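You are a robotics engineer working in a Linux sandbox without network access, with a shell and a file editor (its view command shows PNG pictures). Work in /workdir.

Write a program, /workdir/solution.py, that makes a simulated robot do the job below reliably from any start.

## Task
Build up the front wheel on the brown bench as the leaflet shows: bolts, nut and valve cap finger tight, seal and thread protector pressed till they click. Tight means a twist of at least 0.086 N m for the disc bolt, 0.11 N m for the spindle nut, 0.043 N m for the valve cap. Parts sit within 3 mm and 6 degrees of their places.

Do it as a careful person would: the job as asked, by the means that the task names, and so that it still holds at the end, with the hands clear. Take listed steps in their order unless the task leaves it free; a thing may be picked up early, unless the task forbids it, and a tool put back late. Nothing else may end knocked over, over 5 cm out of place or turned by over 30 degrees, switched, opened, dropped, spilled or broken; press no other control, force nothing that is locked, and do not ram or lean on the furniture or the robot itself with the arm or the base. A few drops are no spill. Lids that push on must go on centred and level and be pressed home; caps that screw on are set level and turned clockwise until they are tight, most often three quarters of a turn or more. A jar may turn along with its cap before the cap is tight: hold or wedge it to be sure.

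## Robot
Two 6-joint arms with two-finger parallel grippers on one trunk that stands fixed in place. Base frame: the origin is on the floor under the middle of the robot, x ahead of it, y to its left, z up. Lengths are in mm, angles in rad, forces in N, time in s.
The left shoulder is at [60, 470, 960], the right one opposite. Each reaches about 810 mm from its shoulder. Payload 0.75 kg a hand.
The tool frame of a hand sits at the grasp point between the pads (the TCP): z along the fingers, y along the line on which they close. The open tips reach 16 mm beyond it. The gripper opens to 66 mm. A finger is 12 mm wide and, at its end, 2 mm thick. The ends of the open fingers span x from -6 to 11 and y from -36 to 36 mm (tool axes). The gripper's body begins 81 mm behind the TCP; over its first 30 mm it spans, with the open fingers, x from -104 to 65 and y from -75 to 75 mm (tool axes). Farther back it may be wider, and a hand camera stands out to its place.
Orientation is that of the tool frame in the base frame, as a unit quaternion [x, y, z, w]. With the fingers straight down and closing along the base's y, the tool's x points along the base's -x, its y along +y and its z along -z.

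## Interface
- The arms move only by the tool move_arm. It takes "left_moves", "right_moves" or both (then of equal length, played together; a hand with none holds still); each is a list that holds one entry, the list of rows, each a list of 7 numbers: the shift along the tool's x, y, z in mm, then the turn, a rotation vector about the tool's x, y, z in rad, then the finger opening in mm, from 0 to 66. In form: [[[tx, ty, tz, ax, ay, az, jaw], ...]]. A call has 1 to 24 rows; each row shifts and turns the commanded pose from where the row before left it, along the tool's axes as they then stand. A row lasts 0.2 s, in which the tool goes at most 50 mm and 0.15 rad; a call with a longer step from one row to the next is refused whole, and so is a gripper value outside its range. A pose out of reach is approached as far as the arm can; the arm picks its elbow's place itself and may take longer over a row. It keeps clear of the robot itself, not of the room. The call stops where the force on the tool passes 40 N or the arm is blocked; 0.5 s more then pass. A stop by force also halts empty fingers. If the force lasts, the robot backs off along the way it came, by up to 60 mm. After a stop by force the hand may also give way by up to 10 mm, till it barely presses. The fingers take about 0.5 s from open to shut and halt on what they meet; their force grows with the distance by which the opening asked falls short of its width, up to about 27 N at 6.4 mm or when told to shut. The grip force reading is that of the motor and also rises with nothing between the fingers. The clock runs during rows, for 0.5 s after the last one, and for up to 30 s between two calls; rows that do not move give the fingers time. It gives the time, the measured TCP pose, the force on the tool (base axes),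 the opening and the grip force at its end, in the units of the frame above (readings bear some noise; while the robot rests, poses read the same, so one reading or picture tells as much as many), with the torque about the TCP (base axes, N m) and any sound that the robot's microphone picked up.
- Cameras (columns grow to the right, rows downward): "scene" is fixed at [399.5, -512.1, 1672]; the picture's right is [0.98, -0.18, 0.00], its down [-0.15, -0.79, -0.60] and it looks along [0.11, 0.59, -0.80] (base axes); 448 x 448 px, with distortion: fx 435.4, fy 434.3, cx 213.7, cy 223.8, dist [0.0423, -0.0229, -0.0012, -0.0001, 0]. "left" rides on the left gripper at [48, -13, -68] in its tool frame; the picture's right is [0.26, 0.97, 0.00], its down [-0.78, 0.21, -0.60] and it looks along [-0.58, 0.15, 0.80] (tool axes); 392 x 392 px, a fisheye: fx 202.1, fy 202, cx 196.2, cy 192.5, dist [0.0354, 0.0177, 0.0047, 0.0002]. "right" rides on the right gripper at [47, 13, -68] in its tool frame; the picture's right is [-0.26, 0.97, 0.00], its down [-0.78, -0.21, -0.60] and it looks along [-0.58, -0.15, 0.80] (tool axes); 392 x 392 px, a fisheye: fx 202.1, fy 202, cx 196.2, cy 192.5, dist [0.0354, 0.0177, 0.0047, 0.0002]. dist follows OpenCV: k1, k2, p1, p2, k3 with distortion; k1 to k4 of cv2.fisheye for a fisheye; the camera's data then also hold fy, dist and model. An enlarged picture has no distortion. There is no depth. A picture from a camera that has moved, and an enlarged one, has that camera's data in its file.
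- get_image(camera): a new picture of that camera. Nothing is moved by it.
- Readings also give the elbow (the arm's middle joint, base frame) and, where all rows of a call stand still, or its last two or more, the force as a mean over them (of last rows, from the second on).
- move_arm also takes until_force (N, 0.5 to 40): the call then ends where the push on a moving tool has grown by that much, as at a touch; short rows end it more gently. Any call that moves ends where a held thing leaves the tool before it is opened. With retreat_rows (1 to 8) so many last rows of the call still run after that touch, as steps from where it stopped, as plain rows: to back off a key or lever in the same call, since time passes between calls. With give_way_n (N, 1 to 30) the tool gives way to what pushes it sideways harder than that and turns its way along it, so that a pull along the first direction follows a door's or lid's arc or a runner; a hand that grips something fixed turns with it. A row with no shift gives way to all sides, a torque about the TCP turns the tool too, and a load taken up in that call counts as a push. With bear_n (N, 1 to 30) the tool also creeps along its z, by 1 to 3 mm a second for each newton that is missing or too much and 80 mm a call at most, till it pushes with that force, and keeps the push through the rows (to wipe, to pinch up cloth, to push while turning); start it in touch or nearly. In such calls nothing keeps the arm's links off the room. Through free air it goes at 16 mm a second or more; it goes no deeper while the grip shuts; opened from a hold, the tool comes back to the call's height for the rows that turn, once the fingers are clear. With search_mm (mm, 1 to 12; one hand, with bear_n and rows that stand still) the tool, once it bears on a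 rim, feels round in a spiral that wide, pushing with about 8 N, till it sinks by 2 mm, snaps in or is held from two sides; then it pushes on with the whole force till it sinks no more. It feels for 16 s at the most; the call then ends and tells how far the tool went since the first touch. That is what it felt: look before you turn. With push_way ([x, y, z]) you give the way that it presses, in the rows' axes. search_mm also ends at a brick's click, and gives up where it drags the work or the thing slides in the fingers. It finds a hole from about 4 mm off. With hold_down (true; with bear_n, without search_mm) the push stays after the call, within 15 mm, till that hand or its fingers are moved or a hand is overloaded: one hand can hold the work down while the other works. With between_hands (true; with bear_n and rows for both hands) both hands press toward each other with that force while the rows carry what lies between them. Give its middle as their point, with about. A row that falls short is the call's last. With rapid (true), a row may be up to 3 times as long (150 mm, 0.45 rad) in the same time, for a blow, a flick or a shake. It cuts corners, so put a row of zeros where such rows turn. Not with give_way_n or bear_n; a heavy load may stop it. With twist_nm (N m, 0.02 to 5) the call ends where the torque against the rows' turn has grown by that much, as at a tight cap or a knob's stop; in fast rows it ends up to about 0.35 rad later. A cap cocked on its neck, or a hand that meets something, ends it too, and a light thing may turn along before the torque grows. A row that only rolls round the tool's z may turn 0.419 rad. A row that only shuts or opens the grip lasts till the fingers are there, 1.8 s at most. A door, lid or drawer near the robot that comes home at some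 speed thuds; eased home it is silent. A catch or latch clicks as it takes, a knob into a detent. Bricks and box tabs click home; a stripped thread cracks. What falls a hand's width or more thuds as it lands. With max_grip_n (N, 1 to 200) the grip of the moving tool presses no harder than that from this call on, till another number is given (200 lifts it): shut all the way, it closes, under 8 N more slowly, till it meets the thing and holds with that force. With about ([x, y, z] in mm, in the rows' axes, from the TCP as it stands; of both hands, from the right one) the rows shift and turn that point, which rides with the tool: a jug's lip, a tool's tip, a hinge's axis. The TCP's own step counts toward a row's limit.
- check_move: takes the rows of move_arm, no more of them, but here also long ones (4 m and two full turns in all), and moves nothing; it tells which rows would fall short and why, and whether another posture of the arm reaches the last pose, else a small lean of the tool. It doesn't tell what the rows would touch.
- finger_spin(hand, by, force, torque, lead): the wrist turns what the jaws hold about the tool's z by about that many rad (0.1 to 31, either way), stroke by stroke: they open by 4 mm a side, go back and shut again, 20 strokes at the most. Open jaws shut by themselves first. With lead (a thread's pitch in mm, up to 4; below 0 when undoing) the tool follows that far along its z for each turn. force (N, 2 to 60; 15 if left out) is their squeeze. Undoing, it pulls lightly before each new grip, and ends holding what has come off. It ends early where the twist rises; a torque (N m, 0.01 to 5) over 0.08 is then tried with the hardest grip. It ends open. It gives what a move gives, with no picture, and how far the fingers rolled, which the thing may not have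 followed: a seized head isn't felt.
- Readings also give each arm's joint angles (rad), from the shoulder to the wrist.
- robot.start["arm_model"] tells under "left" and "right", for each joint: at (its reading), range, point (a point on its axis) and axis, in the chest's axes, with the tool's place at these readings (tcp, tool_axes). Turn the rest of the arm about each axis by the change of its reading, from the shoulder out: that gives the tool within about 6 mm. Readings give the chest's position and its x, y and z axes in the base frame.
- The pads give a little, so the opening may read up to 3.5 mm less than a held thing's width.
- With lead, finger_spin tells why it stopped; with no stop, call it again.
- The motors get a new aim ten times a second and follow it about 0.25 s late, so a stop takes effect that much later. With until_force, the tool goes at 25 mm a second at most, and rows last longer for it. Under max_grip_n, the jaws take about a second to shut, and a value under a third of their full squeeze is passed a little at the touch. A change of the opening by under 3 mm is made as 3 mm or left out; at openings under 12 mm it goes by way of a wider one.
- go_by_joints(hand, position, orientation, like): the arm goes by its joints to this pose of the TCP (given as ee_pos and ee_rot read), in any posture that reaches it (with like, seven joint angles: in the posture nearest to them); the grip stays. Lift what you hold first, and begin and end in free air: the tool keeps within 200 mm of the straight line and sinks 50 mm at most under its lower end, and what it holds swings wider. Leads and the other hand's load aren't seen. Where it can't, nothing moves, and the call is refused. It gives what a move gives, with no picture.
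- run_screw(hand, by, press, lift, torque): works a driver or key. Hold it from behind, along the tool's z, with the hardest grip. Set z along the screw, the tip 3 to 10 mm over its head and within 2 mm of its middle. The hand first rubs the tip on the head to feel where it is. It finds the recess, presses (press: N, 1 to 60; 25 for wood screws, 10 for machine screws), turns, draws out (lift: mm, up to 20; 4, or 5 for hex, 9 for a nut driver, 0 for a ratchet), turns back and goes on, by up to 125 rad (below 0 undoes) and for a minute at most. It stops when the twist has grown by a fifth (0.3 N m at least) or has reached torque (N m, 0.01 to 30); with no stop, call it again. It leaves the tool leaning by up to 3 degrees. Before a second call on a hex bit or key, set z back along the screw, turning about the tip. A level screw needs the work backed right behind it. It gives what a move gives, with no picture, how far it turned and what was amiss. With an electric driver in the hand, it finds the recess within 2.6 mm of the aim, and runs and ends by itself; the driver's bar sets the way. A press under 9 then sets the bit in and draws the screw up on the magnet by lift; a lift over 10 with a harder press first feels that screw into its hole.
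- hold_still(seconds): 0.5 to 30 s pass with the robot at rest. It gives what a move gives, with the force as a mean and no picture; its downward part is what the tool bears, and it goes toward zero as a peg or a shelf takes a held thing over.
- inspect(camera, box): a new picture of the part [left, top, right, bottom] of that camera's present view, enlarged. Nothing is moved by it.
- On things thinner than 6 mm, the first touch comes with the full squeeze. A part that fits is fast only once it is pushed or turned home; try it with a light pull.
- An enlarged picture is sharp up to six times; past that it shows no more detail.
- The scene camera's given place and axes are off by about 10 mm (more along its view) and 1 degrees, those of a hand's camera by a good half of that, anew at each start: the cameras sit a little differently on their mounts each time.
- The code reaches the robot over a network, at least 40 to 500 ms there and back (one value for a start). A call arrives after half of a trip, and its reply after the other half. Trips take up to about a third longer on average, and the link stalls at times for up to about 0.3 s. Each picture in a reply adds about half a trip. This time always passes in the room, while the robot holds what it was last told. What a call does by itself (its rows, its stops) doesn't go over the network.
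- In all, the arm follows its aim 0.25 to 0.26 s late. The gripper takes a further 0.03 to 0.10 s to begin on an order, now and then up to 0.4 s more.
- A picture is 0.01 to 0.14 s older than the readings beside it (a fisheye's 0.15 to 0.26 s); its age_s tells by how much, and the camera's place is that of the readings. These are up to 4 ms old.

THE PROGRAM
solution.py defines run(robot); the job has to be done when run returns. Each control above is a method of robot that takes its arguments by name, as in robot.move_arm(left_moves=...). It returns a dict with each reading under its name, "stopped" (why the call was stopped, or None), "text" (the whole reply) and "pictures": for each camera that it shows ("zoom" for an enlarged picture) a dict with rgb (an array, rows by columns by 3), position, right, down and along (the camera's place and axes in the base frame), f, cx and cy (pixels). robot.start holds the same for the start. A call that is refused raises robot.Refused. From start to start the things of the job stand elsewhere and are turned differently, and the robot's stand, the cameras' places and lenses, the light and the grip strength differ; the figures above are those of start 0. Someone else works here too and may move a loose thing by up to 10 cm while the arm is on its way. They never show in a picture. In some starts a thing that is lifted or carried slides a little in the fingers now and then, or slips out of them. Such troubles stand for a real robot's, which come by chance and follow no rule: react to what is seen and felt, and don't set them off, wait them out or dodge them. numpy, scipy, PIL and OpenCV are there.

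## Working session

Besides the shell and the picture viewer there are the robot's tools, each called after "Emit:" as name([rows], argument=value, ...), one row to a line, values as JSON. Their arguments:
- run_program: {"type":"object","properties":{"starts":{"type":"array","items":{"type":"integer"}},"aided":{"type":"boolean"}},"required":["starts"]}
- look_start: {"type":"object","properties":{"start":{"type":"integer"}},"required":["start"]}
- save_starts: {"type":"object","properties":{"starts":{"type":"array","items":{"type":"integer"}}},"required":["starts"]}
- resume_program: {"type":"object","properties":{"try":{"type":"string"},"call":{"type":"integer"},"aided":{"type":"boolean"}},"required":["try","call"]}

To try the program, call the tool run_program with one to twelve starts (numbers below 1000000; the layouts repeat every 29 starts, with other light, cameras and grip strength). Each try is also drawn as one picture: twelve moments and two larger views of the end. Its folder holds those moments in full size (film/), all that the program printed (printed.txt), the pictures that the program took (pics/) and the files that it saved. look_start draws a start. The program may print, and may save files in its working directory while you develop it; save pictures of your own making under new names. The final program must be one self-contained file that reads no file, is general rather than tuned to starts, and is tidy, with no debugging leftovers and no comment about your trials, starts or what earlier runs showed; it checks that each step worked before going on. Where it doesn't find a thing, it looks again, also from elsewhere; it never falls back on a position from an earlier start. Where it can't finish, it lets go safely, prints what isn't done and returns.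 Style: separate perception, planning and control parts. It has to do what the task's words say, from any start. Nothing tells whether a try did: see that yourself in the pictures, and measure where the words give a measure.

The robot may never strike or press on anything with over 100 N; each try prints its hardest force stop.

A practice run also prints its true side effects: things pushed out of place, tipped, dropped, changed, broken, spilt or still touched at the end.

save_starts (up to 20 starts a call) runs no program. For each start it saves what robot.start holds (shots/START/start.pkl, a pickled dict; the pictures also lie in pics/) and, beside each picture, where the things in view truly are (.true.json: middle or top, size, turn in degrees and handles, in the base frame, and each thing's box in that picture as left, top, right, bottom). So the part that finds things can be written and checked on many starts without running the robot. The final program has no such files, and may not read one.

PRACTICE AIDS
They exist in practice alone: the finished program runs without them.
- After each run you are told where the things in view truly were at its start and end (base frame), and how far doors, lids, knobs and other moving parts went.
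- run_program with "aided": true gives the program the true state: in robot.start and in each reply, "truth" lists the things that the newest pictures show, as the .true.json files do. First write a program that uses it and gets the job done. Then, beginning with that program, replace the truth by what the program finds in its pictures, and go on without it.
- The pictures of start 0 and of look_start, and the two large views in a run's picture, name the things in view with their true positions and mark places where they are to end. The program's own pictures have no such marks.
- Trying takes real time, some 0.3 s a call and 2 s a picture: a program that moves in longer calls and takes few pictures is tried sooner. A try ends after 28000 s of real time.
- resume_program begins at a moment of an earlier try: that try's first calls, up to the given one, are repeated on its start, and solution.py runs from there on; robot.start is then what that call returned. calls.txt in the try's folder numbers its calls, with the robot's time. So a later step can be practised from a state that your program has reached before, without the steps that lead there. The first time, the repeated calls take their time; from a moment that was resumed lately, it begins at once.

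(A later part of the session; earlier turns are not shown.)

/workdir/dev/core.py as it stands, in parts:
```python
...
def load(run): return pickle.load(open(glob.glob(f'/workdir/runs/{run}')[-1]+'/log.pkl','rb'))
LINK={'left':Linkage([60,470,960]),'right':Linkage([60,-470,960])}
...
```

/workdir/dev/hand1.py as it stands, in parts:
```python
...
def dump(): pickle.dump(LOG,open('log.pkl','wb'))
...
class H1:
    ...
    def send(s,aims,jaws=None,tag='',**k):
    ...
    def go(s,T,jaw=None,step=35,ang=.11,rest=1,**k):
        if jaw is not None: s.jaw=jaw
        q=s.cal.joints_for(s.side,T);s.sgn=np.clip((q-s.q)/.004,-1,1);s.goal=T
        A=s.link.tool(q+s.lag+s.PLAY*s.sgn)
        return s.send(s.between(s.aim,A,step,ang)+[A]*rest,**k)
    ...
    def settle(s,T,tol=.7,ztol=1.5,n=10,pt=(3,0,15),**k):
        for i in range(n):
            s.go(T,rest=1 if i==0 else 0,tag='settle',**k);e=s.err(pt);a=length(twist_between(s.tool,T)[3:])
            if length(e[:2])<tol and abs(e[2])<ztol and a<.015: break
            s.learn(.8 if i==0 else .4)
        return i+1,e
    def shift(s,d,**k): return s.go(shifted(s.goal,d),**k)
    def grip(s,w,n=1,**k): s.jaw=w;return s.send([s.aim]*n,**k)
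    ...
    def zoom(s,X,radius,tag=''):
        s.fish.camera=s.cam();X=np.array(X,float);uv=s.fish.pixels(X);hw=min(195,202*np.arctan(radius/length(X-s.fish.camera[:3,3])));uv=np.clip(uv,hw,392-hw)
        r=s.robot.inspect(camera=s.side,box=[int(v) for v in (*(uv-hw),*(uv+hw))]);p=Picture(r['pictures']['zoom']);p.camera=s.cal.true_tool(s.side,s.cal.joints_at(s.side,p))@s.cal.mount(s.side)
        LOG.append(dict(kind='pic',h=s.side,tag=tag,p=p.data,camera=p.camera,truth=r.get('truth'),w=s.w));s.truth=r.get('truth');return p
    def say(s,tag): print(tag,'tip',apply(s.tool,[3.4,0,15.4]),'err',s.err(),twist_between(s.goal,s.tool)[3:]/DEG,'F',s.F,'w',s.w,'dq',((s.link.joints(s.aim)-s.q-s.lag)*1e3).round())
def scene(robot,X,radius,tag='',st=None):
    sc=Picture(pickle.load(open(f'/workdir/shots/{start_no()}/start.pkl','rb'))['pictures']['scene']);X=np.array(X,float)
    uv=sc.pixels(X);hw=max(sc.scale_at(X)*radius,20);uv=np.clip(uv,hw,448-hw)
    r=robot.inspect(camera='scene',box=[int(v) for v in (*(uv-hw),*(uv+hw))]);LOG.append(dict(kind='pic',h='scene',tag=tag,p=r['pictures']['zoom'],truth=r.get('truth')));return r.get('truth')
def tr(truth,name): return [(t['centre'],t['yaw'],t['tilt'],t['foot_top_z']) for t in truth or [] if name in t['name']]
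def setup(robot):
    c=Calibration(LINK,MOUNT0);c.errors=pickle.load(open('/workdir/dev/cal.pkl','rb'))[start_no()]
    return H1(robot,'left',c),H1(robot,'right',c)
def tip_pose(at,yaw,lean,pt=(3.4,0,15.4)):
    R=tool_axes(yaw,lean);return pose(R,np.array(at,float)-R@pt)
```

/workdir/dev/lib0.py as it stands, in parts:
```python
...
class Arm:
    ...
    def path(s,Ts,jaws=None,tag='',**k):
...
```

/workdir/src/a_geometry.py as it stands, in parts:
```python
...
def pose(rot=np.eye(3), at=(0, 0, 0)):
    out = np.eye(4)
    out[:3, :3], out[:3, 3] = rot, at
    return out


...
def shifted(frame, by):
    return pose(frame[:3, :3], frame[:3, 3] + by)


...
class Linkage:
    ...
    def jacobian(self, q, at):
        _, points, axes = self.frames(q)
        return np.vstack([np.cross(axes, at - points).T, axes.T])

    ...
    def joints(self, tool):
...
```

```bash
cd /workdir && cat dev/plan1.py solution.py; sed -n 1,60p dev/cal1.py; sed -n 1,50p dev/cal2.py; cat dev/show.py
```

```text
from hand1 import *
TIP=np.array([3.4,0,15.4])
def hand_points(w):
    pts=[]
    for z,x0,x1,y0,y1 in [(16,-2.5,9,0,2),(8,-5,12,0,6),(0,-8,15,0,9),(-15,-13,20,1,16),(-30,-19,26,2,23),(-45,-24,31,3,32),(-60,-28,34,3,42),(-81,-28,34,0,40)]:
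        pts+=[(x,s*(w/2+y),z) for x in(x0,(x0+x1)/2,x1) for y in(y0,y1) for s in(-1,1)]
    pts+=list(product((-35,45),(-62,-30,0,30,62),(-81,-111)))+list(product((66,),(-30,0,30),(-80,-105)))+list(product((50,),(-25,0,25),(-62,)))
    pts+=list(product((-104,-70),(-23,23),(-81,-125)))+list(product((-40,40),(-40,40),(-150,-200)))
    return np.array(pts,float)
def box_d(P,lo,hi):
    d=np.maximum(np.array(lo)-P,P-np.array(hi));return length(np.maximum(d,0))+np.minimum(d.max(-1),0)
def clear(P,hub,posts):
    Q=P-[hub[0],hub[1],0]
    d=[np.hypot(length(Q[...,:2])-245,Q[...,2]-810)-42,box_d(Q,(-232,-224,0),(232,224,772)),box_d(Q,(143,-2000,0),(900,2000,902)),box_d(P,(-900,-612,0),(182,612,835))]
    for x,y,r,top in posts:
        a=length(P[...,:2]-[x,y])-r;b=P[...,2]-top;d.append(np.hypot(np.maximum(a,0),np.maximum(b,0))+np.minimum(np.maximum(a,b),0))
    return np.min(d,0)
def options(side,at,lean,w,hub,posts,yaws=None):
    base=heading(at-LINK[side].shoulder);H=hand_points(w);best=(-99,None)
    for yaw in (base+np.arange(-90,91,10)*DEG if yaws is None else yaws):
        if abs(wrap(yaw-base))>1.7: continue
        T=tip_pose(at,yaw,lean);reach=max(length(LINK[side].wrist(T)),length(LINK[side].wrist(shifted(T,60*UP))))
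        if reach>594: continue
        sc=min(clear(apply(T,H),hub,posts).min(),18)-3*abs(wrap(yaw-base))-max(0,reach-570)*.1
        if sc>best[0]: best=(sc,yaw)
    return best
RAD={'tube':9.5,'bearing':18.5,'collar':10.5,'washer':23,'seal':18.5,'bolt':26,'nut':11,'protector':9.5,'cap':6,'disc':110}
HT={'tube':60,'bearing':12,'collar':21.5,'washer':2.5,'seal':7.5,'bolt':24,'nut':10,'protector':16,'cap':15}
WID={'tube':18.6,'bearing':37,'collar':21,'washer':26,'seal':37,'bolt':12,'nut':19,'protector':19,'cap':12}
GH={'tube':48,'bearing':7,'collar':13,'washer':0,'seal':4,'bolt':18.5,'nut':4.5,'protector':7,'cap':7}
def things(st): return [(t['name'].split()[-1],t) for t in truth0(st) if t['name'].split()[-1] in RAD]
def posts_of(st,gone): return [(*t['centre'][:2],RAD[n],t['foot_top_z'][1]) for n,t in things(st) if n not in gone]
def find_spot(hub,posts,lean,w,h):
    best=(-99,)
    for x in np.arange(hub[0]-305,hub[0]-100,15):
        for y in np.arange(hub[1]-400,hub[1]-100,15):
            at=np.array([x,y,740+h])
            if clear(at,hub,posts)<25: continue
            a=options('left',at,lean,w+14,hub,posts)
            if a[0]<best[0]: continue
            b=options('right',at,10*DEG,w+10,hub,posts)
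            if min(a[0],b[0])>best[0]: best=(min(a[0],b[0]),at,a[1],b[1])
    return best
def travel(A,T,z=965,jaw=None):
    def lifted(X):
        X=shifted(X,UP*max(0,z-X[2,3]));w=A.link.wrist(X);ex=length(w[:2])-np.sqrt(590**2-w[2]**2)
        return shifted(X,-max(ex,0)*level(heading(w)))
    A.go(lifted(A.goal),rest=0,step=25);A.go(lifted(T),rest=0,jaw=jaw);A.go(T,step=25)
def pick(A,at,yaw,lean,w,z=965,up=45,**k):
    T=tip_pose(at,yaw,lean);travel(A,shifted(T,30*UP),jaw=min(66,w+14),z=z);A.settle(shifted(T,20*UP),tol=1.5,ztol=3);n,e=A.settle(T,tol=.8,ztol=.8,step=10)
    A.zoom(at,35,'pre');A.grip(0,**k);A.grip(0,2);G=A.tool;A.say('picked');A.shift(up*UP,step=12);A.zoom(apply(A.tool,TIP),35,'held');return G
def put(A,at,yaw,lean,w,z=965):
    T=tip_pose(at,yaw,lean);travel(A,shifted(T,30*UP),z=z);A.settle(shifted(T,6*UP),tol=1.5,ztol=2,step=10);A.go(shifted(T,-1.5*UP),step=3);A.say('put');A.grip(w+10);A.shift(35*UP,step=10)
import sys; sys.path.insert(0,'/workdir/dev')
from plan1 import *
from cal1 import P
PP={n.split()[-1]:s for n,s in P.items()}
PP['bearing']=ring(6.1,12)+ring(9.5,12)+ring(15.5,12)+ring(18,12)
def run(robot):
    L,R=setup(robot);hub=np.array([555.,230,865]);st=8;gone=[];lean=15*DEG
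    travel(L,tip_pose([400,330,980],-.4,lean))
    for n,release in (('tube',871.5),('bearing',871.5),('seal',871.5)):
        t=dict(things(st))[n];gone.append(n);posts=posts_of(st,gone);w=WID[n];h=GH[n]
        sc,spot,yl,yr=find_spot(hub,posts,lean,w,h);at=np.r_[t['centre'][:2],740+h];o=options('right',at,10*DEG,w+14,hub,posts);print(n,sc,spot,yl,yr,o)
        pick(R,at,o[1],10*DEG,w,z=900);put(R,spot,yr,10*DEG,w,z=900);travel(R,tip_pose([400,-300,930],.4,.2),z=900)
        travel(L,tip_pose(spot+45*UP,yl,lean),jaw=66);pic=L.zoom(spot,40,'look');print(tr(L.truth,n))
        f=search_shape(pic,PP[n],[pose(at=[*spot[:2],740])],8,[5,5,.5,.002,.002,.1]);print(f.support,f.pose[:3,3])
        G=pick(L,f.pose[:3,3]+h*UP,yl,lean,w);held=inverse(G)@f.pose
        T=pose(rot_z(-.45-yl),[555,230,910])@inverse(held);foot=held[:3,3]
        travel(L,shifted(T,15*UP),z=935+h);print(L.settle(shifted(T,2.5*UP),pt=foot,tol=.5,ztol=1,n=15,step=8));L.zoom([555,230,915],40,'over');print(tr(scene(robot,[555,230,915],60,'over'),n))
        L.go(shifted(T,-5*UP),step=2);L.say('in');L.zoom([555,230,905],40,'in')
        if L.err()[2]>3.5:
            L.send([L.aim]*4,bear_n=5,search_mm=4,push_way=L.down());L.say('searched');L.resync()
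        L.go(shifted(T,(release-h-910)*UP),step=5);L.say('down');L.zoom([555,230,875],45,'down');print(tr(scene(robot,[555,230,885],60,'down'),n))
        L.grip(w+8);L.shift(70*UP,step=10);L.grip(66);L.zoom([555,230,870],55,'after');print(tr(L.truth,n))
        if n!='seal': travel(L,tip_pose([400,330,980],-.4,lean))
        dump()
from core import *
HOLES=[(28,28),(-28,28),(-28,-28),(28,-28)]
HUB=sum((ring(3.55,0,h,14) for h in HOLES),ring(50,0,count=80)+ring(5,45,count=24)+wall(6,8,44)+solid(6,-20,8)+solid(28.5,0,4))
P={'long distance tube':ring(9.2,60)+ring(6.5,60)+wall(9.25,0,60)+ring(9.25,0),'ball bearing':ring(18.3,12)+ring(6.4,12)+ring(16,12)+ring(9,12),
'short collar':ring(10.3,21.5)+ring(6.5,21.5)+wall(10.5,0,21.5),'spindle washer':ring(12.7,16.5)+ring(6.5,16.5),'dust seal':ring(18.3,7.5)+ring(11,7.5),'spindle nut':hexagon(19,10)+ring(6.3,10),'disc bolt':hexagon(12,30)}
CAL={}
if __name__=='__main__':
 ims=[]
 for st,hub in ((8,[555,230,865]),(0,[705,180,865])):
    L=load(f'006_start{st}');c=Calibration(LINK,MOUNT0);k=c.new_landmark(pose(at=hub),[30,30,.3,.001,.001,.001])
    t0=time.time()
    for e in [e for e in L if e['tag']=='hub']:
        pic=Picture(e['p']);pic.camera=c.true_tool('left',c.joints_at('left',pic))@c.mount('left')
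        n=len(c.sightings);G=c.landmarks[k]
        f=search_shape(pic,HUB,[G] if n>2 else [nudged(G,[0,0,z,0,0,a]) for z in(-12,0,12) for a in (-.05,0,.05)],25 if n<3 else 6,[10,10,10,.05,.05,.05])
        d=twist_between(G,f.pose);print('%.2f'%f.support,d[:3],end=';')
        if f.good():c.add('left',pic,k,f)
    print('\n',time.time()-t0,show_err(c,'left'),c.landmarks[k][:3,3],np.std([c.misfit(s)[0]/[1,1,1,DEG,DEG,DEG] for s in c.sightings],0))
    tr={t['name']:t for t in truth0(st)};ks={}
    for e in [e for e in L if e['tag'] in P]:
        t=tr[e['tag']];pic=Picture(e['p']);pic.camera=c.true_tool('right',c.joints_at('right',pic))@c.mount('right')
        G=pose(rot_z(t['yaw']*DEG+np.pi/2),[*t['centre'][:2],740])
        if e['tag'] not in ks: ks[e['tag']]=c.new_landmark(G,[.4,.4,.4,.001,.001,.02])
        f=search_shape(pic,P[e['tag']],[G],22,[10,10,6,.02,.02,.1]);d=twist_between(G,f.pose);print(e['tag'][-4:],'%.2f'%f.support,d[:3],end=';')
        if f.good(.5):c.add('right',pic,ks[e['tag']],f)
        im=draw(pic,[(P[e['tag']],f.pose)],3);u=(pic.pixels(apply(f.pose,[0,0,t['foot_top_z'][1]-742]))*3).astype(int).clip(220,950)
        ims.append(im[u[1]-220:u[1]+220,u[0]-220:u[0]+220])
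    print('\n',show_err(c,'right'));CAL[st]=c.errors
 pickle.dump(CAL,open('/workdir/dev/cal.pkl','wb'))
 sheet(ims[28:35]+ims[5:6],4,size=340)
from cal1 import *
FV=np.array([[8.58,-.14,15.27],[-1.77,-.16,15.52],[8.11,1.47,16.36],[19.84,.81,-15],[-12.84,2.91,-15],[13.29,13.29,-10]])
def fingers(w):
    out=Shape()
    for sg in(-1,1):
        v=(FV+[0,w/2,0])*[1,sg,1]
        for a,b in((0,1),(2,5),(0,3),(1,4)): out+=line(v[a],v[b])
    return out
def fit_fingers(c,side,pic,w):
    keep=pic.camera;pic.camera=c.mount(side)
    f=search_shape(pic,fingers(w),[pose(at=d*unit(np.array([0,0,15])-pic.camera[:3,3])) for d in range(-20,21,2)],16,[8,8,8,.012,.012,.012])
    pic.camera=keep;return f
if __name__=='__main__':
 prof={}
 for st,hub in ((8,[555,230,865]),(0,[705,180,865])):
    L=load(f'006_start{st}');c=Calibration(LINK,MOUNT0);k=c.new_landmark(pose(at=hub),[.3,.3,.3,.001,.001,.001])
    for e in L:
        if e['tag']=='fing' and e['r'][e['h']+'_gripper_width']>60:
            t0=time.time();pic=Picture(e['p']);f=fit_fingers(c,e['h'],pic,66);print(e['h'],f.support,time.time()-t0);c.add(e['h'],pic,None,f);print(show_err(c,e['h']))
    for n,e in enumerate([e for e in L if e['tag']=='hub']):
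        pic=Picture(e['p']);pic.camera=c.true_tool('left',c.joints_at('left',pic))@c.mount('left');G=c.landmarks[k]
        f=search_shape(pic,HUB,[G] if n>2 else [nudged(G,[0,0,z,0,0,a]) for z in(-12,0,12) for a in (-.05,0,.05)],25 if n<3 else 6,[10,10,10,.05,.05,.05])
        if f.good():c.add('left',pic,k,f,.001)
    print(show_err(c,'left'),c.landmarks[k][:3,3],np.std([c.misfit(s)[0]/[1,1,1,DEG,DEG,DEG] for s in c.sightings[2:]],0))
    tr={t['name']:t for t in truth0(st)};ks={};pics=[]
    for e in [e for e in L if e['tag'] in P]:
        t=tr[e['tag']];pic=Picture(e['p']);pic.camera=c.true_tool('right',c.joints_at('right',pic))@c.mount('right')
        G=pose(rot_z(t['yaw']*DEG+np.pi/2),[*t['centre'][:2],740])
        if e['tag'] not in ks: ks[e['tag']]=c.new_landmark(G,[.4,.4,.6,.001,.001,.02])
        f=search_shape(pic,P[e['tag']],[G],22,[10,10,6,.02,.02,.1])
        if f.good(.5):c.add('right',pic,ks[e['tag']],f,.03);pics.append((e['tag'],pic,f))
    print(show_err(c,'right'),{n[-5:]:twist_between(c.priors[k][0],c.landmarks[k])[:3] for n,k in ks.items()});CAL[st]=c.errors
    for n,pic,f in pics:
        pic.camera=c.true_tool('right',c.joints_at('right',pic))@c.mount('right');z=P[n].edges[0,2]
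        ctr=pic.at_height(pic.lens(apply(f.from_camera,[0,0,z])),740+z);print((ctr-apply(c.landmarks[ks[n]],[0,0,z]))[:2],end='')
        r=np.arange(3,21,.1);v=pic.sample(pic.tone,pic.pixels(ctr+r[None,:,None]*level(np.arange(60)*6*DEG)[:,None]))
        prof.setdefault(n,[]).append(colour_step(np.gradient(v,axis=1)).mean(0))
    print()
 for n,p in prof.items():
    p=np.mean(p,0);print(n,[(round(float(r[i]),1),round(float(p[i]),1)) for i in range(1,len(r)-1) if p[i]>p[i-1] and p[i]>=p[i+1] and p[i]>1])
 pickle.dump(CAL,open('/workdir/dev/cal.pkl','wb'))
from core import *
run=sys.argv[1] if sys.argv[1]!='last' else os.path.basename(sorted(glob.glob('/workdir/runs/*'))[-1])
tags=sys.argv[4:]
ims=[]
for e in load(run):
    if e['kind']=='pic' and (not tags or e['tag'] in tags):
        im=cv2.resize(e['p']['rgb'],(int(sys.argv[3]),)*2,interpolation=cv2.INTER_AREA);cv2.putText(im,e['tag'],(2,12),0,.4,(255,255,0));ims.append(im)
sheet(ims,int(sys.argv[2]))
```

```bash
cd /workdir && cat runs/008_start8/printed.txt | cut -c1-330; ls runs/008_start8; grep -n "" runs/008_start8/calls.txt | sed -n '120,160p' | cut -c1-200
```

```text
tube 18.0 [265. -95. 788.] -1.2227360551453321 1.0705158985700445 (np.float64(18.0), np.float64(0.6971922590007653))
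picked tip [ 299.74 -268.74  788.1 ] err [-0.25  0.26  0.1 ] [-0.07  0.17  0.07] F [ 5.7   5.6  -2.53] w 17.4 dq [ -1. -10.   6.  -6.  -8.   5.]
put tip [265.85 -95.01 787.55] err [ 0.85 -0.01  1.06] [ 0.12 -0.15 -0.11] F [ 0.  -0.7  5.1] w 17.4 dq [ 0. 14.  5.  6. -4. -5.]
[([267.0, -93.0, 770.0], 96.0, 0, [740.0, 800.0])]
0.6149068322981367 [265.83 -94.38 740.67]
picked tip [265.98 -93.31 786.18] err [ 0.15  1.07 -2.48] [-0.09  0.16  0.1 ] F [ 0.27 -1.05 -0.08] w 17.9 dq [-1. -7.  0.  0. -0. -4.]
(15, array([0.04, 0.33, 0.01]))
[([554.0, 231.0, 944.0], 140.0, 0, [914.0, 974.0])]
in tip [554.88 230.59 953.64] err [ 0.51 -0.22  3.13] [-0.13 -0.25  0.27] F [ 1.8 -0.8  3.1] w 17.9 dq [ 1.  8. 11. -4. -8.  1.]
down tip [554.69 229.72 871.75] err [ 0.32 -1.09  2.73] [ 0.01 -0.37  0.15] F [ 1.5 -1.4  4.7] w 17.9 dq [ 2. 16.  6. -2. -2. -6.]
[([555.0, 230.0, 858.0], 140.0, 0, [828.0, 888.0])]
[([555.0, 230.0, 820.0], 140.0, 0, [790.0, 850.0])]
bearing 14.523970358283474 [ 280. -110.  747.] -1.9063837903281207 1.3713127747432345 (np.float64(18.0), np.float64(0.6965522156427912))
picked tip [ 439.15 -152.21  747.15] err [0.15 0.79 0.16] [-0.12 -0.12  0.05] F [4.33 3.61 0.14] w 36.1 dq [-1. -3.  4. -6.  1.  4.]
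put tip [ 281.25 -109.19  747.11] err [1.25 0.81 1.62] [ 0.16 -0.48  0.3 ] F [-3.4 -5.8  4.9] w 36.1 dq [ 3. 15.  1.  0.  2.  2.]
[([281.0, -108.0, 746.0], -162.0, 0, [740.0, 752.0])]
1.0 [ 278.83 -109.31  740.99]
picked tip [ 279.03 -109.94  747.7 ] err [ 0.2  -0.63 -0.29] [-0.02 -0.07  0.04] F [ 0.34 -1.18  0.09] w 35.8 dq [ 0. -8.  1.  4. -3. -4.]
(15, array([ 0.21, -0.5 , -0.47]))
[([554.0, 230.0, 919.0], -79.0, 0, [913.0, 925.0])]
in tip [555.88 230.02 913.36] err [ 0.23 -0.1   1.66] [-0.02 -0.18 -0.01] F [ 6.6 -2.7  2.7] w 35.8 dq [ 0. 12.  6.  0. -4. -4.]
down tip [558.54 228.38 886.36] err [ 2.88 -1.74 15.16] [ 0.04 -1.59  0.22] F [ 1.   0.7 15.2] w 35.0 dq [ 0. 35. 12.  0. -6. -3.]
[([555.0, 230.0, 888.0], -73.0, 1, [882.0, 895.0])]
[([555.0, 230.0, 888.0], -73.0, 1, [882.0, 895.0])]
seal 15.422409641319218 [ 295. -125.  744.] -1.3691769837959147 0.9728272758411219 (np.float64(13.050746327801946), np.float64(1.5926104213227585))
picked tip [ 307.9  -160.58  743.9 ] err [-0.11  0.42 -0.1 ] [-0.02  0.04 -0.12] F [ 0.8   0.66 -0.05] w 23.5 dq [-2. -4.  4. -1. -3.  4.]
put tip [ 294.23 -125.75  743.79] err [-0.77 -0.75  1.28] [-0.15  0.3  -0.37] F [-5.9 -7.9 10.4] w 23.5 dq [  2.  15.   1.  -5. -13.   8.]
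[([294.0, -126.0, 744.0], -107.0, 0, [740.0, 747.0])]
0.7444444444444445 [ 292.13 -126.7   740.64]
picked tip [ 291.44 -127.11  744.32] err [-0.7  -0.41 -0.32] [ 0.22 -0.01  0.03] F [-5.79 12.86  3.43] w 23.8 dq [-0.  9.  7.  3. -6. -0.]
(3, array([ 0.18, -0.35, -0.37]))
[([555.0, 229.0, 918.0], -55.0, 1, [914.0, 922.0])]
in tip [554.97 228.72 909.22] err [ 0.06 -0.47  0.54] [ 0.09 -0.19 -0.02] F [ 0.8 -0.3  4.1] w 23.8 dq [ 0. 13.  4.  2. -1. -5.]
down tip [558.07 227.13 893.03] err [ 3.15 -2.06 21.86] [ 0.02 -1.83 -0.29] F [-5.9  4.3 26.9] w 34.7 dq [  1.  43.  20.   1. -19.   6.]
[([559.0, 227.0, 896.0], -41.0, 3, [891.0, 901.0])]
[([559.0, 227.0, 896.0], -40.0, 3, [890.0, 901.0])]
calls.txt
film
film.png
log.pkl
pics
printed.txt
solution.py
120:120 158.8 s move_arm
121:121 159.9 s move_arm
122:122 160.8 s move_arm
123:123 161.8 s move_arm
124:124 162.7 s move_arm
125:125 162.9 s inspect
126:126 164.1 s move_arm
127:127 165.2 s move_arm
128:128 167.2 s move_arm
129:129 167.4 s inspect
130:130 169.4 s move_arm
131:131 172.9 s move_arm
132:132 174.1 s move_arm
133:133 175.6 s move_arm
134:134 176.5 s move_arm
135:135 177.4 s move_arm
136:136 178.3 s move_arm
137:137 179.3 s move_arm
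138:138 180.2 s move_arm
139:139 181.1 s move_arm
140:140 182.0 s move_arm
141:141 183.2 s move_arm
142:142 184.1 s move_arm
143:143 185.0 s move_arm
144:144 185.9 s move_arm
145:145 186.8 s move_arm
146:146 187.8 s move_arm
147:147 188.7 s move_arm
148:148 188.9 s inspect
149:149 189.2 s inspect
150:150 192.1 s move_arm
151:151 192.3 s inspect
152:152 195.1 s move_arm
153:153 195.3 s inspect
154:154 195.6 s inspect
155:155 197.7 s move_arm
156:156 200.4 s move_arm
157:157 201.6 s move_arm
158:158 201.8 s inspect
159:159 202.8 s move_arm
160:160 204.7 s move_arm
```

View /workdir/start0/pics/000_scene.png

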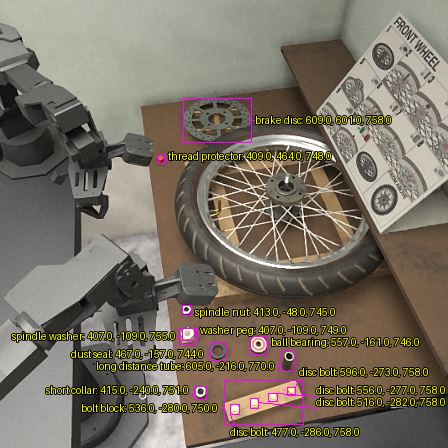

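```bash
cd /workdir && cat shots/8/pics/000_scene.true.json | python3 -c "
import json,sys
d=json.load(sys.stdin)
print({k:v for k,v in d.items() if k!='things'})
for t in d['things']: print(t)
"; cd dev; python3 show.py 008_start8 6 230 over in down after
```

```text
{'time_s': 0.0}
{'name': 'long distance tube', 'centre': [300.0, -269.0, 770.0], 'size': [19.0, 18.0, 60.0], 'yaw': 74.0, 'tilt': 0, 'foot_top_z': [740.0, 800.0], 'box': [328, 352, 342, 376]}
{'name': 'ball bearing', 'centre': [439.0, -153.0, 746.0], 'size': [37.0, 37.0, 12.0], 'yaw': 160.0, 'tilt': 0, 'foot_top_z': [740.0, 752.0], 'box': [311, 295, 329, 310]}
{'name': 'brake disc', 'centre': [373.0, 676.0, 758.0], 'size': [220.0, 220.0, 4.0], 'yaw': -84.0, 'tilt': 0, 'foot_top_z': [756.0, 759.0], 'box': [13, 147, 94, 198]}
{'name': 'short collar', 'centre': [355.0, -80.0, 751.0], 'size': [21.0, 21.0, 22.0], 'yaw': 10.0, 'tilt': 0, 'foot_top_z': [740.0, 761.0], 'box': [269, 302, 279, 315]}
{'name': 'spindle washer', 'centre': [302.0, -63.0, 755.0], 'size': [26.0, 25.0, 2.0], 'yaw': -100.0, 'tilt': 0, 'foot_top_z': [754.0, 756.0], 'box': [248, 313, 260, 323]}
{'name': 'dust seal', 'centre': [308.0, -161.0, 744.0], 'size': [37.0, 37.0, 8.0], 'yaw': -71.0, 'tilt': 0, 'foot_top_z': [740.0, 747.0], 'box': [283, 335, 301, 350]}
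{'name': 'disc bolt', 'centre': [287.0, -224.0, 758.0], 'size': [16.0, 16.0, 24.0], 'yaw': -89.0, 'tilt': 0, 'foot_top_z': [746.0, 770.0], 'box': [309, 355, 317, 363]}
{'name': 'disc bolt', 'centre': [327.0, -224.0, 758.0], 'size': [16.0, 16.0, 24.0], 'yaw': -89.0, 'tilt': 0, 'foot_top_z': [746.0, 770.0], 'box': [318, 341, 327, 350]}
{'name': 'disc bolt', 'centre': [367.0, -223.0, 758.0], 'size': [16.0, 16.0, 24.0], 'yaw': -89.0, 'tilt': 0, 'foot_top_z': [746.0, 770.0], 'box': [328, 330, 336, 338]}
{'name': 'disc bolt', 'centre': [407.0, -222.0, 758.0], 'size': [16.0, 16.0, 24.0], 'yaw': -89.0, 'tilt': 0, 'foot_top_z': [746.0, 770.0], 'box': [337, 318, 344, 325]}
{'name': 'spindle nut', 'centre': [360.0, -39.0, 745.0], 'size': [19.0, 22.0, 10.0], 'yaw': -104.0, 'tilt': 0, 'foot_top_z': [740.0, 750.0], 'box': [255, 295, 264, 305]}
{'name': 'thread protector', 'centre': [256.0, 509.0, 748.0], 'size': [19.0, 19.0, 16.0], 'yaw': -107.0, 'tilt': 0, 'foot_top_z': [740.0, 756.0], 'box': [60, 218, 68, 226]}
{'name': 'valve cap', 'centre': [245.0, 95.0, 748.0], 'size': [12.0, 12.0, 15.0], 'yaw': -94.0, 'tilt': 0, 'foot_top_z': [740.0, 755.0], 'box': [180, 298, 185, 305]}
{'name': 'washer peg', 'centre': [302.0, -63.0, 749.0], 'size': [32.0, 32.0, 18.0], 'yaw': -100.0, 'tilt': 0, 'foot_top_z': [740.0, 758.0], 'box': [243, 316, 263, 330]}
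{'name': 'bench wheel', 'centre': [555.0, 230.0, 826.0], 'size': [566.0, 566.0, 167.0], 'yaw': -90.0, 'tilt': 0, 'foot_top_z': [743.0, 910.0], 'box': [110, 129, 329, 271]}
{'name': 'bolt block', 'centre': [347.0, -223.0, 750.0], 'size': [36.0, 156.0, 20.0], 'yaw': -89.0, 'tilt': 0, 'foot_top_z': [740.0, 760.0], 'box': [300, 314, 352, 375]}
```

View /tmp/m.png

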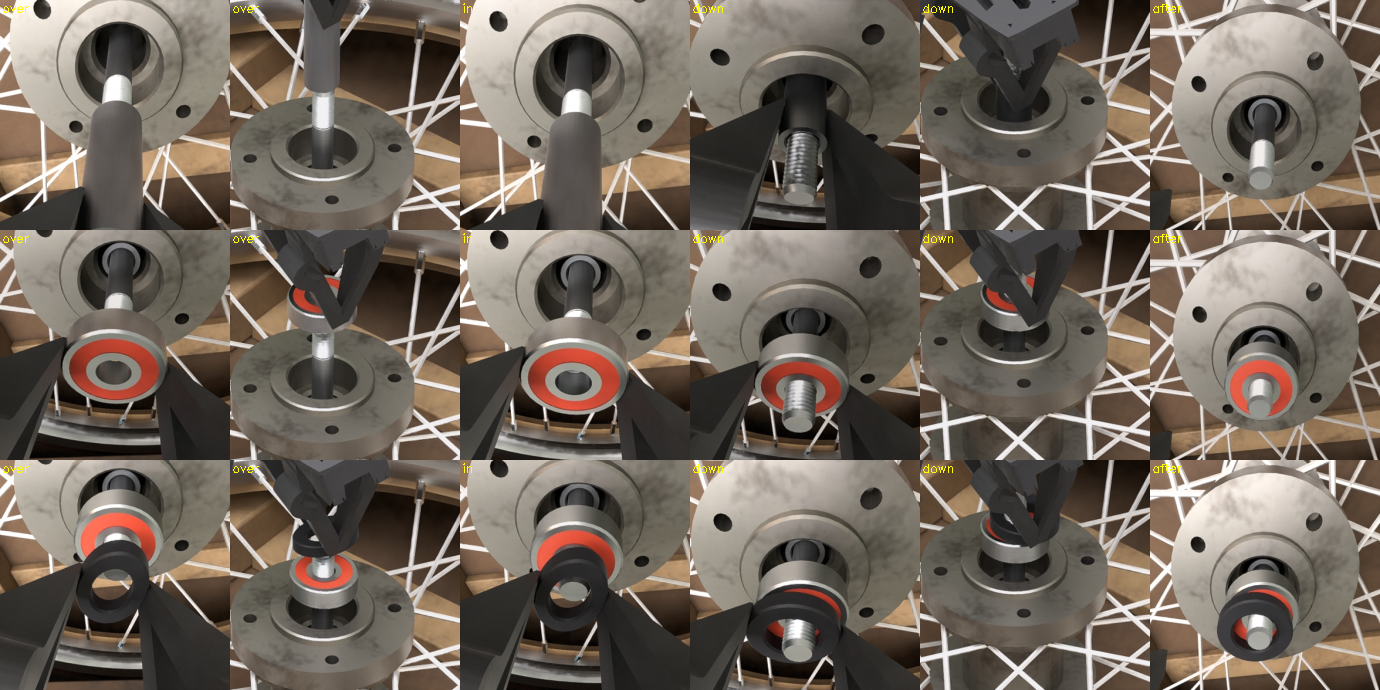

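```bash
cd /workdir && cp solution.py dev/exp008.py && cat > solution.py <<'E'
import sys; sys.path.insert(0,'/workdir/dev')
from plan1 import *
def run(robot):
    L,R=setup(robot);L.jaw=0
    L.say('start')
    L.send([shifted(L.aim,-UP*k) for k in range(1,9)]);L.say('low');print(tr(scene(robot,[555,230,885],45,'low'),'bearing'))
    L.grip(44);print(tr(scene(robot,[555,230,885],45,'open'),'bearing'))
    robot.hold_still(seconds=1);print(tr(scene(robot,[555,230,885],45,'open'),'bearing'))
    L.shift(50*UP,step=10);L.grip(66);L.zoom([555,230,870],45,'after');print(tr(L.truth,'bearing'))
    dump()
E
```

```text
(no output)
```

Emit:
resume_program(try="008_start8", call=150, aided=true)

```text
start 8: the program ran to its end; ended at 202 s after 9 calls; force stops 0; side effects: none; picture: runs/009_start8/film.png
truly, at the start (base frame, mm): long distance tube middle [300.0, -269.0, 770.0], turned 74.0 degrees; ball bearing middle [439.0, -153.0, 746.0], turned 160.0 degrees; brake disc middle [373.0, 676.0, 758.0], turned -84.0 degrees; short collar middle [355.0, -80.0, 751.0], turned 10.0 degrees; spindle washer middle [302.0, -63.0, 755.0], turned -100.0 degrees; dust seal middle [308.0, -161.0, 744.0], turned -71.0 degrees; disc bolt middle [287.0, -224.0, 758.0], turned -89.0 degrees; disc bolt middle [327.0, -224.0, 758.0], turned -89.0 degrees; disc bolt middle [367.0, -223.0, 758.0], turned -89.0 degrees; disc bolt middle [407.0, -222.0, 758.0], turned -89.0 degrees; spindle nut middle [360.0, -39.0, 745.0], turned -104.0 degrees; thread protector middle [256.0, 509.0, 748.0], turned -107.0 degrees; valve cap middle [245.0, 95.0, 748.0], turned -94.0 degrees; washer peg middle [302.0, -63.0, 749.0], turned -100.0 degrees; bench wheel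 middle [555.0, 230.0, 826.0], turned -90.0 degrees; bolt block middle [347.0, -223.0, 750.0], turned -89.0 degrees
truly, at the end (base frame, mm): long distance tube middle [555.0, 230.0, 820.0], turned 140.0 degrees; ball bearing middle [555.0, 230.0, 890.0], turned -78.0 degrees; brake disc middle [373.0, 676.0, 758.0], turned -84.0 degrees; short collar middle [355.0, -80.0, 751.0], turned 10.0 degrees; spindle washer middle [302.0, -63.0, 755.0], turned -100.0 degrees; dust seal middle [308.0, -161.0, 744.0], turned -71.0 degrees; disc bolt middle [287.0, -224.0, 758.0], turned -89.0 degrees; disc bolt middle [327.0, -224.0, 758.0], turned -89.0 degrees; disc bolt middle [367.0, -223.0, 758.0], turned -89.0 degrees; disc bolt middle [407.0, -222.0, 758.0], turned -89.0 degrees; spindle nut middle [360.0, -39.0, 745.0], turned -104.0 degrees; thread protector middle [256.0, 509.0, 748.0], turned -107.0 degrees; valve cap middle [245.0, 95.0, 748.0], turned -94.0 degrees; bench wheel middle [555.0, 230.0, 826.0], turned -90.0 degrees; red plug middle [426.0, -378.0, 746.0], turned -90.0 degrees; bolt block middle [347.0, -223.0, 750.0], turned -89.0 degrees
start tip [555.68 230.02 913.56] err [0. 0. 0.] [0. 0. 0.] F [ 6.2 -2.5  3. ] w 35.8 dq [-0.  0.  0.  0. -0. -0.]
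low tip [556.52 229.4  909.98] err [ 0.83 -0.62 -3.58] [ 0.04 -0.36 -0.09] F [ 2.2 -1.   4.6] w 35.8 dq [ 0.  5.  6.  0. -4.  2.]
[([555.0, 230.0, 911.0], -78.0, 1, [904.0, 917.0])]
[([555.0, 230.0, 890.0], -78.0, 5, [882.0, 898.0])]
[([555.0, 230.0, 890.0], -78.0, 5, [882.0, 898.0])]
[([555.0, 230.0, 890.0], -78.0, 5, [882.0, 898.0])]
```

```bash
cd /workdir/dev && python3 show.py last 4 350; cat > ../solution.py <<'E'
import sys; sys.path.insert(0,'/workdir/dev')
from plan1 import *
def run(robot):
    L,R=setup(robot)
    T=tip_pose([555,230,900],-.45,15*DEG)
    L.go(shifted(T,15*UP),jaw=24);print(L.settle(T,n=4))
    for z in (896,893,890,885,880,875,870,865,860):
        L.go(shifted(T,(z-900)*UP),step=2);L.say(str(z));print(tr(scene(robot,[555,230,885],35,str(z)),'bearing'))
    L.go(shifted(T,40*UP),step=10);L.grip(66);L.zoom([555,230,870],45,'after');print(tr(L.truth,'bearing'))
    dump()
E
```

```text
(no output)
```

View /tmp/m.png

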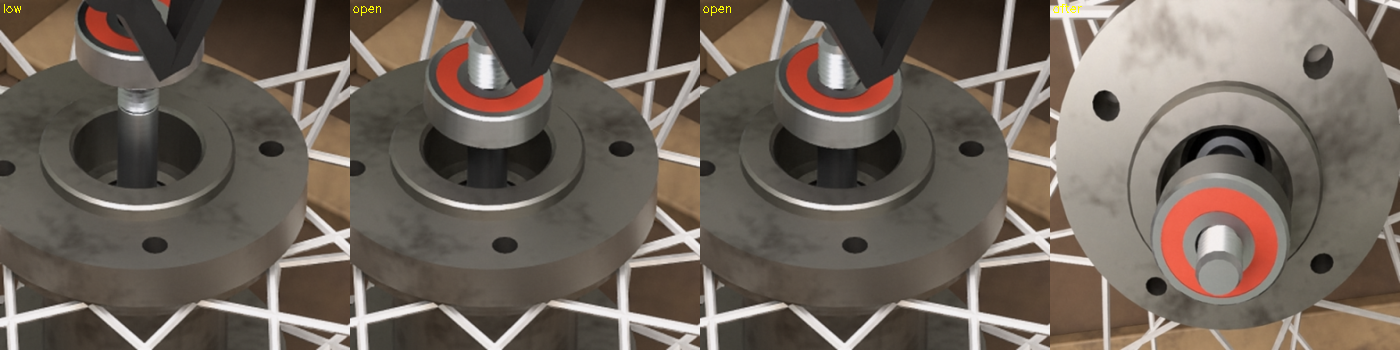

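Emit:
resume_program(try="009_start8", call=158, aided=true)

```text
start 8: the program ran to its end; ended at 229 s after 26 calls; force stops 0; side effects: none; picture: runs/010_start8/film.png
truly, at the start (base frame, mm): long distance tube middle [300.0, -269.0, 770.0], turned 74.0 degrees; ball bearing middle [439.0, -153.0, 746.0], turned 160.0 degrees; brake disc middle [373.0, 676.0, 758.0], turned -84.0 degrees; short collar middle [355.0, -80.0, 751.0], turned 10.0 degrees; spindle washer middle [302.0, -63.0, 755.0], turned -100.0 degrees; dust seal middle [308.0, -161.0, 744.0], turned -71.0 degrees; disc bolt middle [287.0, -224.0, 758.0], turned -89.0 degrees; disc bolt middle [327.0, -224.0, 758.0], turned -89.0 degrees; disc bolt middle [367.0, -223.0, 758.0], turned -89.0 degrees; disc bolt middle [407.0, -222.0, 758.0], turned -89.0 degrees; spindle nut middle [360.0, -39.0, 745.0], turned -104.0 degrees; thread protector middle [256.0, 509.0, 748.0], turned -107.0 degrees; valve cap middle [245.0, 95.0, 748.0], turned -94.0 degrees; washer peg middle [302.0, -63.0, 749.0], turned -100.0 degrees; bench wheel middle [555.0, 230.0, 826.0], turned -90.0 degrees; bolt block middle [347.0, -223.0, 750.0], turned -89.0 degrees
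truly, at the end (base frame, mm): long distance tube middle [555.0, 230.0, 820.0], turned 140.0 degrees; ball bearing middle [555.0, 230.0, 884.0], turned -80.0 degrees; brake disc middle [373.0, 676.0, 758.0], turned -84.0 degrees; short collar middle [355.0, -80.0, 751.0], turned 10.0 degrees; spindle washer middle [302.0, -63.0, 755.0], turned -100.0 degrees; dust seal middle [308.0, -161.0, 744.0], turned -71.0 degrees; disc bolt middle [287.0, -224.0, 758.0], turned -89.0 degrees; disc bolt middle [327.0, -224.0, 758.0], turned -89.0 degrees; disc bolt middle [367.0, -223.0, 758.0], turned -89.0 degrees; disc bolt middle [407.0, -222.0, 758.0], turned -89.0 degrees; spindle nut middle [360.0, -39.0, 745.0], turned -104.0 degrees; thread protector middle [256.0, 509.0, 748.0], turned -107.0 degrees; valve cap middle [245.0, 95.0, 748.0], turned -94.0 degrees; bench wheel middle [555.0, 230.0, 826.0], turned -90.0 degrees; red plug middle [426.0, -378.0, 746.0], turned -90.0 degrees; bolt block middle [347.0, -223.0, 750.0], turned -89.0 degrees
(4, array([ 0.02, -0.77,  0.95]))
896 tip [554.84 230.16 897.27] err [-0.16  0.16  1.27] [ 0.09 -0.24 -0.11] F [-9.7  5.4  3.3] w 23.8 dq [-1. 15.  1.  4.  0.  0.]
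[([555.0, 230.0, 889.0], -79.0, 2, [883.0, 896.0])]
893 tip [555.12 230.5  896.07] err [0.12 0.5  3.08] [ 0.01 -0.1   0.01] F [-10.5   5.4   7. ] w 23.8 dq [-2. 16.  3.  2. -9. -1.]
[([555.0, 230.0, 889.0], -79.0, 2, [882.0, 896.0])]
890 tip [556.86 229.54 895.51] err [ 1.85 -0.46  5.51] [ 0.   -0.81  0.06] F [ 7.  -2.7 13.5] w 23.8 dq [-1. 20.  8.  1. -0. -4.]
[([555.0, 230.0, 888.0], -79.0, 0, [882.0, 894.0])]
885 tip [556.52 229.46 893.83] err [ 1.51 -0.53  8.84] [-0.05 -1.14  0.09] F [ 4.7 -2.  15.1] w 23.8 dq [-0. 28.  4. -1.  1. -3.]
[([555.0, 230.0, 887.0], -79.0, 2, [880.0, 894.0])]
880 tip [557.37 229.17 893.64] err [ 2.36 -0.82 13.65] [-0.  -1.5  0.1] F [ 0.6  0.  19.1] w 23.8 dq [-1. 34.  8. -1. -3. -4.]
[([555.0, 230.0, 886.0], -79.0, 0, [880.0, 892.0])]
875 tip [558.16 228.66 893.56] err [ 3.14 -1.34 18.57] [ 0.03 -1.98  0.13] F [-4.7  2.1 20.8] w 23.8 dq [-1. 42. 10.  1. -5. -6.]
[([555.0, 230.0, 886.0], -79.0, 0, [880.0, 892.0])]
870 tip [559.44 228.33 893.18] err [ 4.42 -1.66 23.2 ] [ 0.02 -2.46 -0.19] F [-3.9  2.3 24.3] w 23.5 dq [-1. 49. 13.  1. -6. -2.]
[([555.0, 230.0, 886.0], -79.0, 1, [879.0, 892.0])]
865 tip [561.53 227.22 891.62] err [ 6.51 -2.77 26.63] [-0.05 -2.92 -0.02] F [-12.    5.9  22.6] w 23.8 dq [-1. 50. 21. -1. -7.  3.]
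[([555.0, 230.0, 885.0], -80.0, 5, [876.0, 893.0])]
860 tip [563.01 226.5  891.44] err [ 7.99 -3.48 31.46] [-0.   -3.4   0.12] F [-6.8  3.  27.7] w 23.8 dq [ -1.  56.  26.  -1. -10.  -2.]
[([555.0, 230.0, 884.0], -80.0, 5, [876.0, 893.0])]
[([555.0, 230.0, 884.0], -80.0, 4, [877.0, 892.0])]
```

```bash
cd /workdir/dev && cat > st1.py <<'E'
from core import *
for side in('left','right'):
    D=[];T=[]
    for e in load('008_start8'):
        if e['kind']!='move' or e['h']!=side: continue
        r=e['r'];lk=LINK[side];M=pose(Rotation.from_quat(r[side+'_ee_rot']).as_matrix(),r[side+'_ee_pos']);q=lk.joints(M)
        W=np.r_[r.get(side+'_mean force',r[side+'_wrist_force']),r[side+'_wrist_torque']];J=lk.jacobian(q,M[:3,3]);J[:3]/=1000
        D.append(lk.joints(e['cmd'])-q);T.append(-J.T@W)
    D=np.array(D);T=np.array(T)
    for j in range(6):
        a=np.polyfit(T[:,j],D[:,j]*1e3,1);print(side,j,'mrad/Nm',a,'res',np.std(D[:,j]*1e3-np.polyval(a,T[:,j])).round(2),'tau range',np.percentile(T[:,j],[3,20,50,80,97]),'dq',np.percentile(D[:,j]*1e3,[3,20,50,80,97]))
    if side=='left':
        print(r['left_ee_pos'],r['left_ee_rot'],r['left_joint angles'],r['left_wrist_torque'],r['text'][:600])
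        for d,t in list(zip(D,T))[22:44]: print(d*1e3,t)
E
python3 st1.py
```

```text
left 0 mrad/Nm [ 1.39 -3.07] res 4.06 tau range [-0.73 -0.29 -0.02  0.27  0.82] dq [-11.56  -6.15  -3.44   0.8    4.1 ]
left 1 mrad/Nm [ 2.86 -3.16] res 13.14 tau range [-3.7  -2.7  -0.66  1.25  2.58] dq [-27.7  -18.11  -8.17   8.59  22.64]
left 2 mrad/Nm [ 2.26 -4.72] res 10.16 tau range [-4.96 -3.43 -0.23  2.5   4.94] dq [-28.07 -14.39  -2.96   3.58  14.46]
left 3 mrad/Nm [9.59 9.42] res 10.12 tau range [-0.24 -0.12 -0.02  0.05  0.15] dq [-6.37 -1.95 13.55 18.59 23.85]
left 4 mrad/Nm [-0.64 -0.41] res 7.42 tau range [-4.29 -2.27  0.5   1.71  3.43] dq [-15.38  -6.03  -0.29   5.09  12.66]
left 5 mrad/Nm [-12.34  -5.15] res 7.03 tau range [-0.06 -0.03 -0.    0.02  0.04] dq [-20.07 -10.95  -5.11   1.67   7.95]
[552.5, 230.6, 954.6] [0.226, 0.966, -0.046, 0.118] [0.438, 0.522, 0.0, 1.192, 0.045, 1.178, -0.035] [0.01, -0.22, 0.04] time_s: 288.6
left_ee_pos: [552.5, 230.6, 954.6]
left_ee_rot: [0.226, 0.966, -0.046, 0.118]
left_wrist_force: [6.8, -2.7, -6.0]
left_mean force: [5.59, -2.75, -5.48]
left_wrist_torque: [0.01, -0.22, 0.04]
left_gripper_width: 65.8
left_grip_force: 0.1
left_joint angles: [0.438, 0.522, 0.0, 1.192, 0.045, 1.178, -0.035]
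left_elbow: [241.9, 385.2, 1191.0]
right_ee_pos: [397.2, -303.4, 942.6]
right_ee_rot: [-0.201, 0.976, 0.026, 0.085]
right_wrist_force: [-7.3, -3.9, -3.8]
right_mean force: [-6.25, -3.65, -4.09]
right_wrist_torque: [0.12, -0.16, 0.0]
right_gripper_width: 47.3
right_grip_force: 0.0

[ -1.87 -20.18   3.65   2.57  -7.45  -0.17] [ 0.32 -0.36  2.86  0.04  2.39 -0.02]
[ -2.46 -18.35  -1.07   5.79   3.53  -9.27] [-0.58  0.74  4.88 -0.05  3.65  0.01]
[ -1.73 -18.55  -0.62   2.56  -0.71  -5.73] [-0.29  0.65  2.13  0.01  1.71  0.04]
[ -1.73 -18.55  -0.62   2.56  -0.71  -5.73] [0.06 0.42 0.6  0.05 0.5  0.01]
[ -0.91 -34.66   3.58  -1.73  -7.61   2.  ] [ 0.27 -4.3  -1.57  0.12  0.55  0.02]
[  2.77   0.31 -20.07  -3.3    4.23   7.7 ] [-0.62 -3.03 -3.54 -0.33 -2.27  0.01]
[ -5.72   7.92 -14.8   12.82   0.35  -6.33] [-0.22 -1.3  -4.4  -0.1  -3.13  0.03]
[ -5.94   8.91 -18.02  17.96   5.22  -9.67] [-0.18 -1.59 -4.5  -0.11 -3.07  0.01]
[ -4.86   4.1   -5.82  20.64   1.94 -10.87] [-0.01 -0.11 -2.15 -0.12 -1.63  0.01]
[ -6.03   4.97 -14.23  22.83   3.32 -15.34] [-0.22 -1.43 -4.74 -0.07 -3.26  0.  ]
[-6.15  1.06 -8.17 19.    5.58 -5.71] [-0.26  1.26  2.13  0.02  1.12 -0.  ]
[-6.2   2.92 -8.21 19.89  2.17 -7.35] [ 0.53 -1.47 -4.24  0.04 -2.85 -0.01]
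[ -6.31  -8.78  -0.12  21.83  -9.03 -11.36] [ 0.11 -1.01 -1.99  0.08 -1.35  0.01]
[ -5.65 -10.98   0.39  18.6   -0.16 -11.11] [-0.14  0.79  2.98 -0.06  2.05  0.  ]
[ -5.18 -12.16  -3.84  16.29   1.21  -9.84] [-0.35 -0.94 -0.4  -0.04  0.25  0.01]
[ -4.94 -10.48  -1.45  14.35  -8.55  -5.68] [-0.15 -1.19 -1.12 -0.14 -0.55 -0.02]
[ -4.72 -12.36   8.68  13.46  -6.03  -7.56] [ 0.27  1.16  1.87 -0.01  0.97 -0.1 ]
[ -5.04 -13.61   7.51  13.8   -0.29  -3.65] [-0.36  0.84  2.61 -0.15  1.99  0.01]
[ -5.03  -8.13  -1.28  13.72   2.39 -10.98] [-0.25  1.04  2.89 -0.    1.85  0.01]
[ -4.94  -8.17 -15.42  19.47   3.18 -12.12] [ 0.4  -2.8  -3.42 -0.02 -1.68 -0.05]
[ -5.    -5.46 -11.09  13.05  -0.54  -1.99] [ 0.18 -2.75 -3.87  0.11 -1.93  0.02]
[-4.11 -8.11 -4.59 15.48 -1.89 -3.72] [-0.42  0.39  1.75 -0.2   1.2   0.  ]
right 0 mrad/Nm [ 2.95 -0.85] res 2.46 tau range [-0.46 -0.24 -0.03  0.15  0.41] dq [-4.9  -2.86 -1.12  0.68  4.66]
right 1 mrad/Nm [ 5.16 -4.76] res 7.91 tau range [-3.42 -2.24 -0.37  1.44  2.31] dq [-26.71 -20.43  -8.07   5.32   9.27]
right 2 mrad/Nm [2.99 4.55] res 4.71 tau range [-4.38 -2.03  0.03  1.76  3.05] dq [-11.85  -3.76   7.31   9.62  14.13]
right 3 mrad/Nm [12.06 -3.03] res 6.74 tau range [-0.12 -0.07  0.    0.09  0.15] dq [-12.54  -9.71  -3.66   3.87  10.21]
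right 4 mrad/Nm [-0.49 -4.54] res 5.18 tau range [-2.17 -0.6   0.18  0.59  1.78] dq [-12.39  -8.08  -5.31   0.06   6.3 ]
right 5 mrad/Nm [0.5  0.87] res 6.17 tau range [-0.08 -0.05  0.01  0.07  0.1 ] dq [-11.27  -3.26   1.1    5.5   12.18]
```

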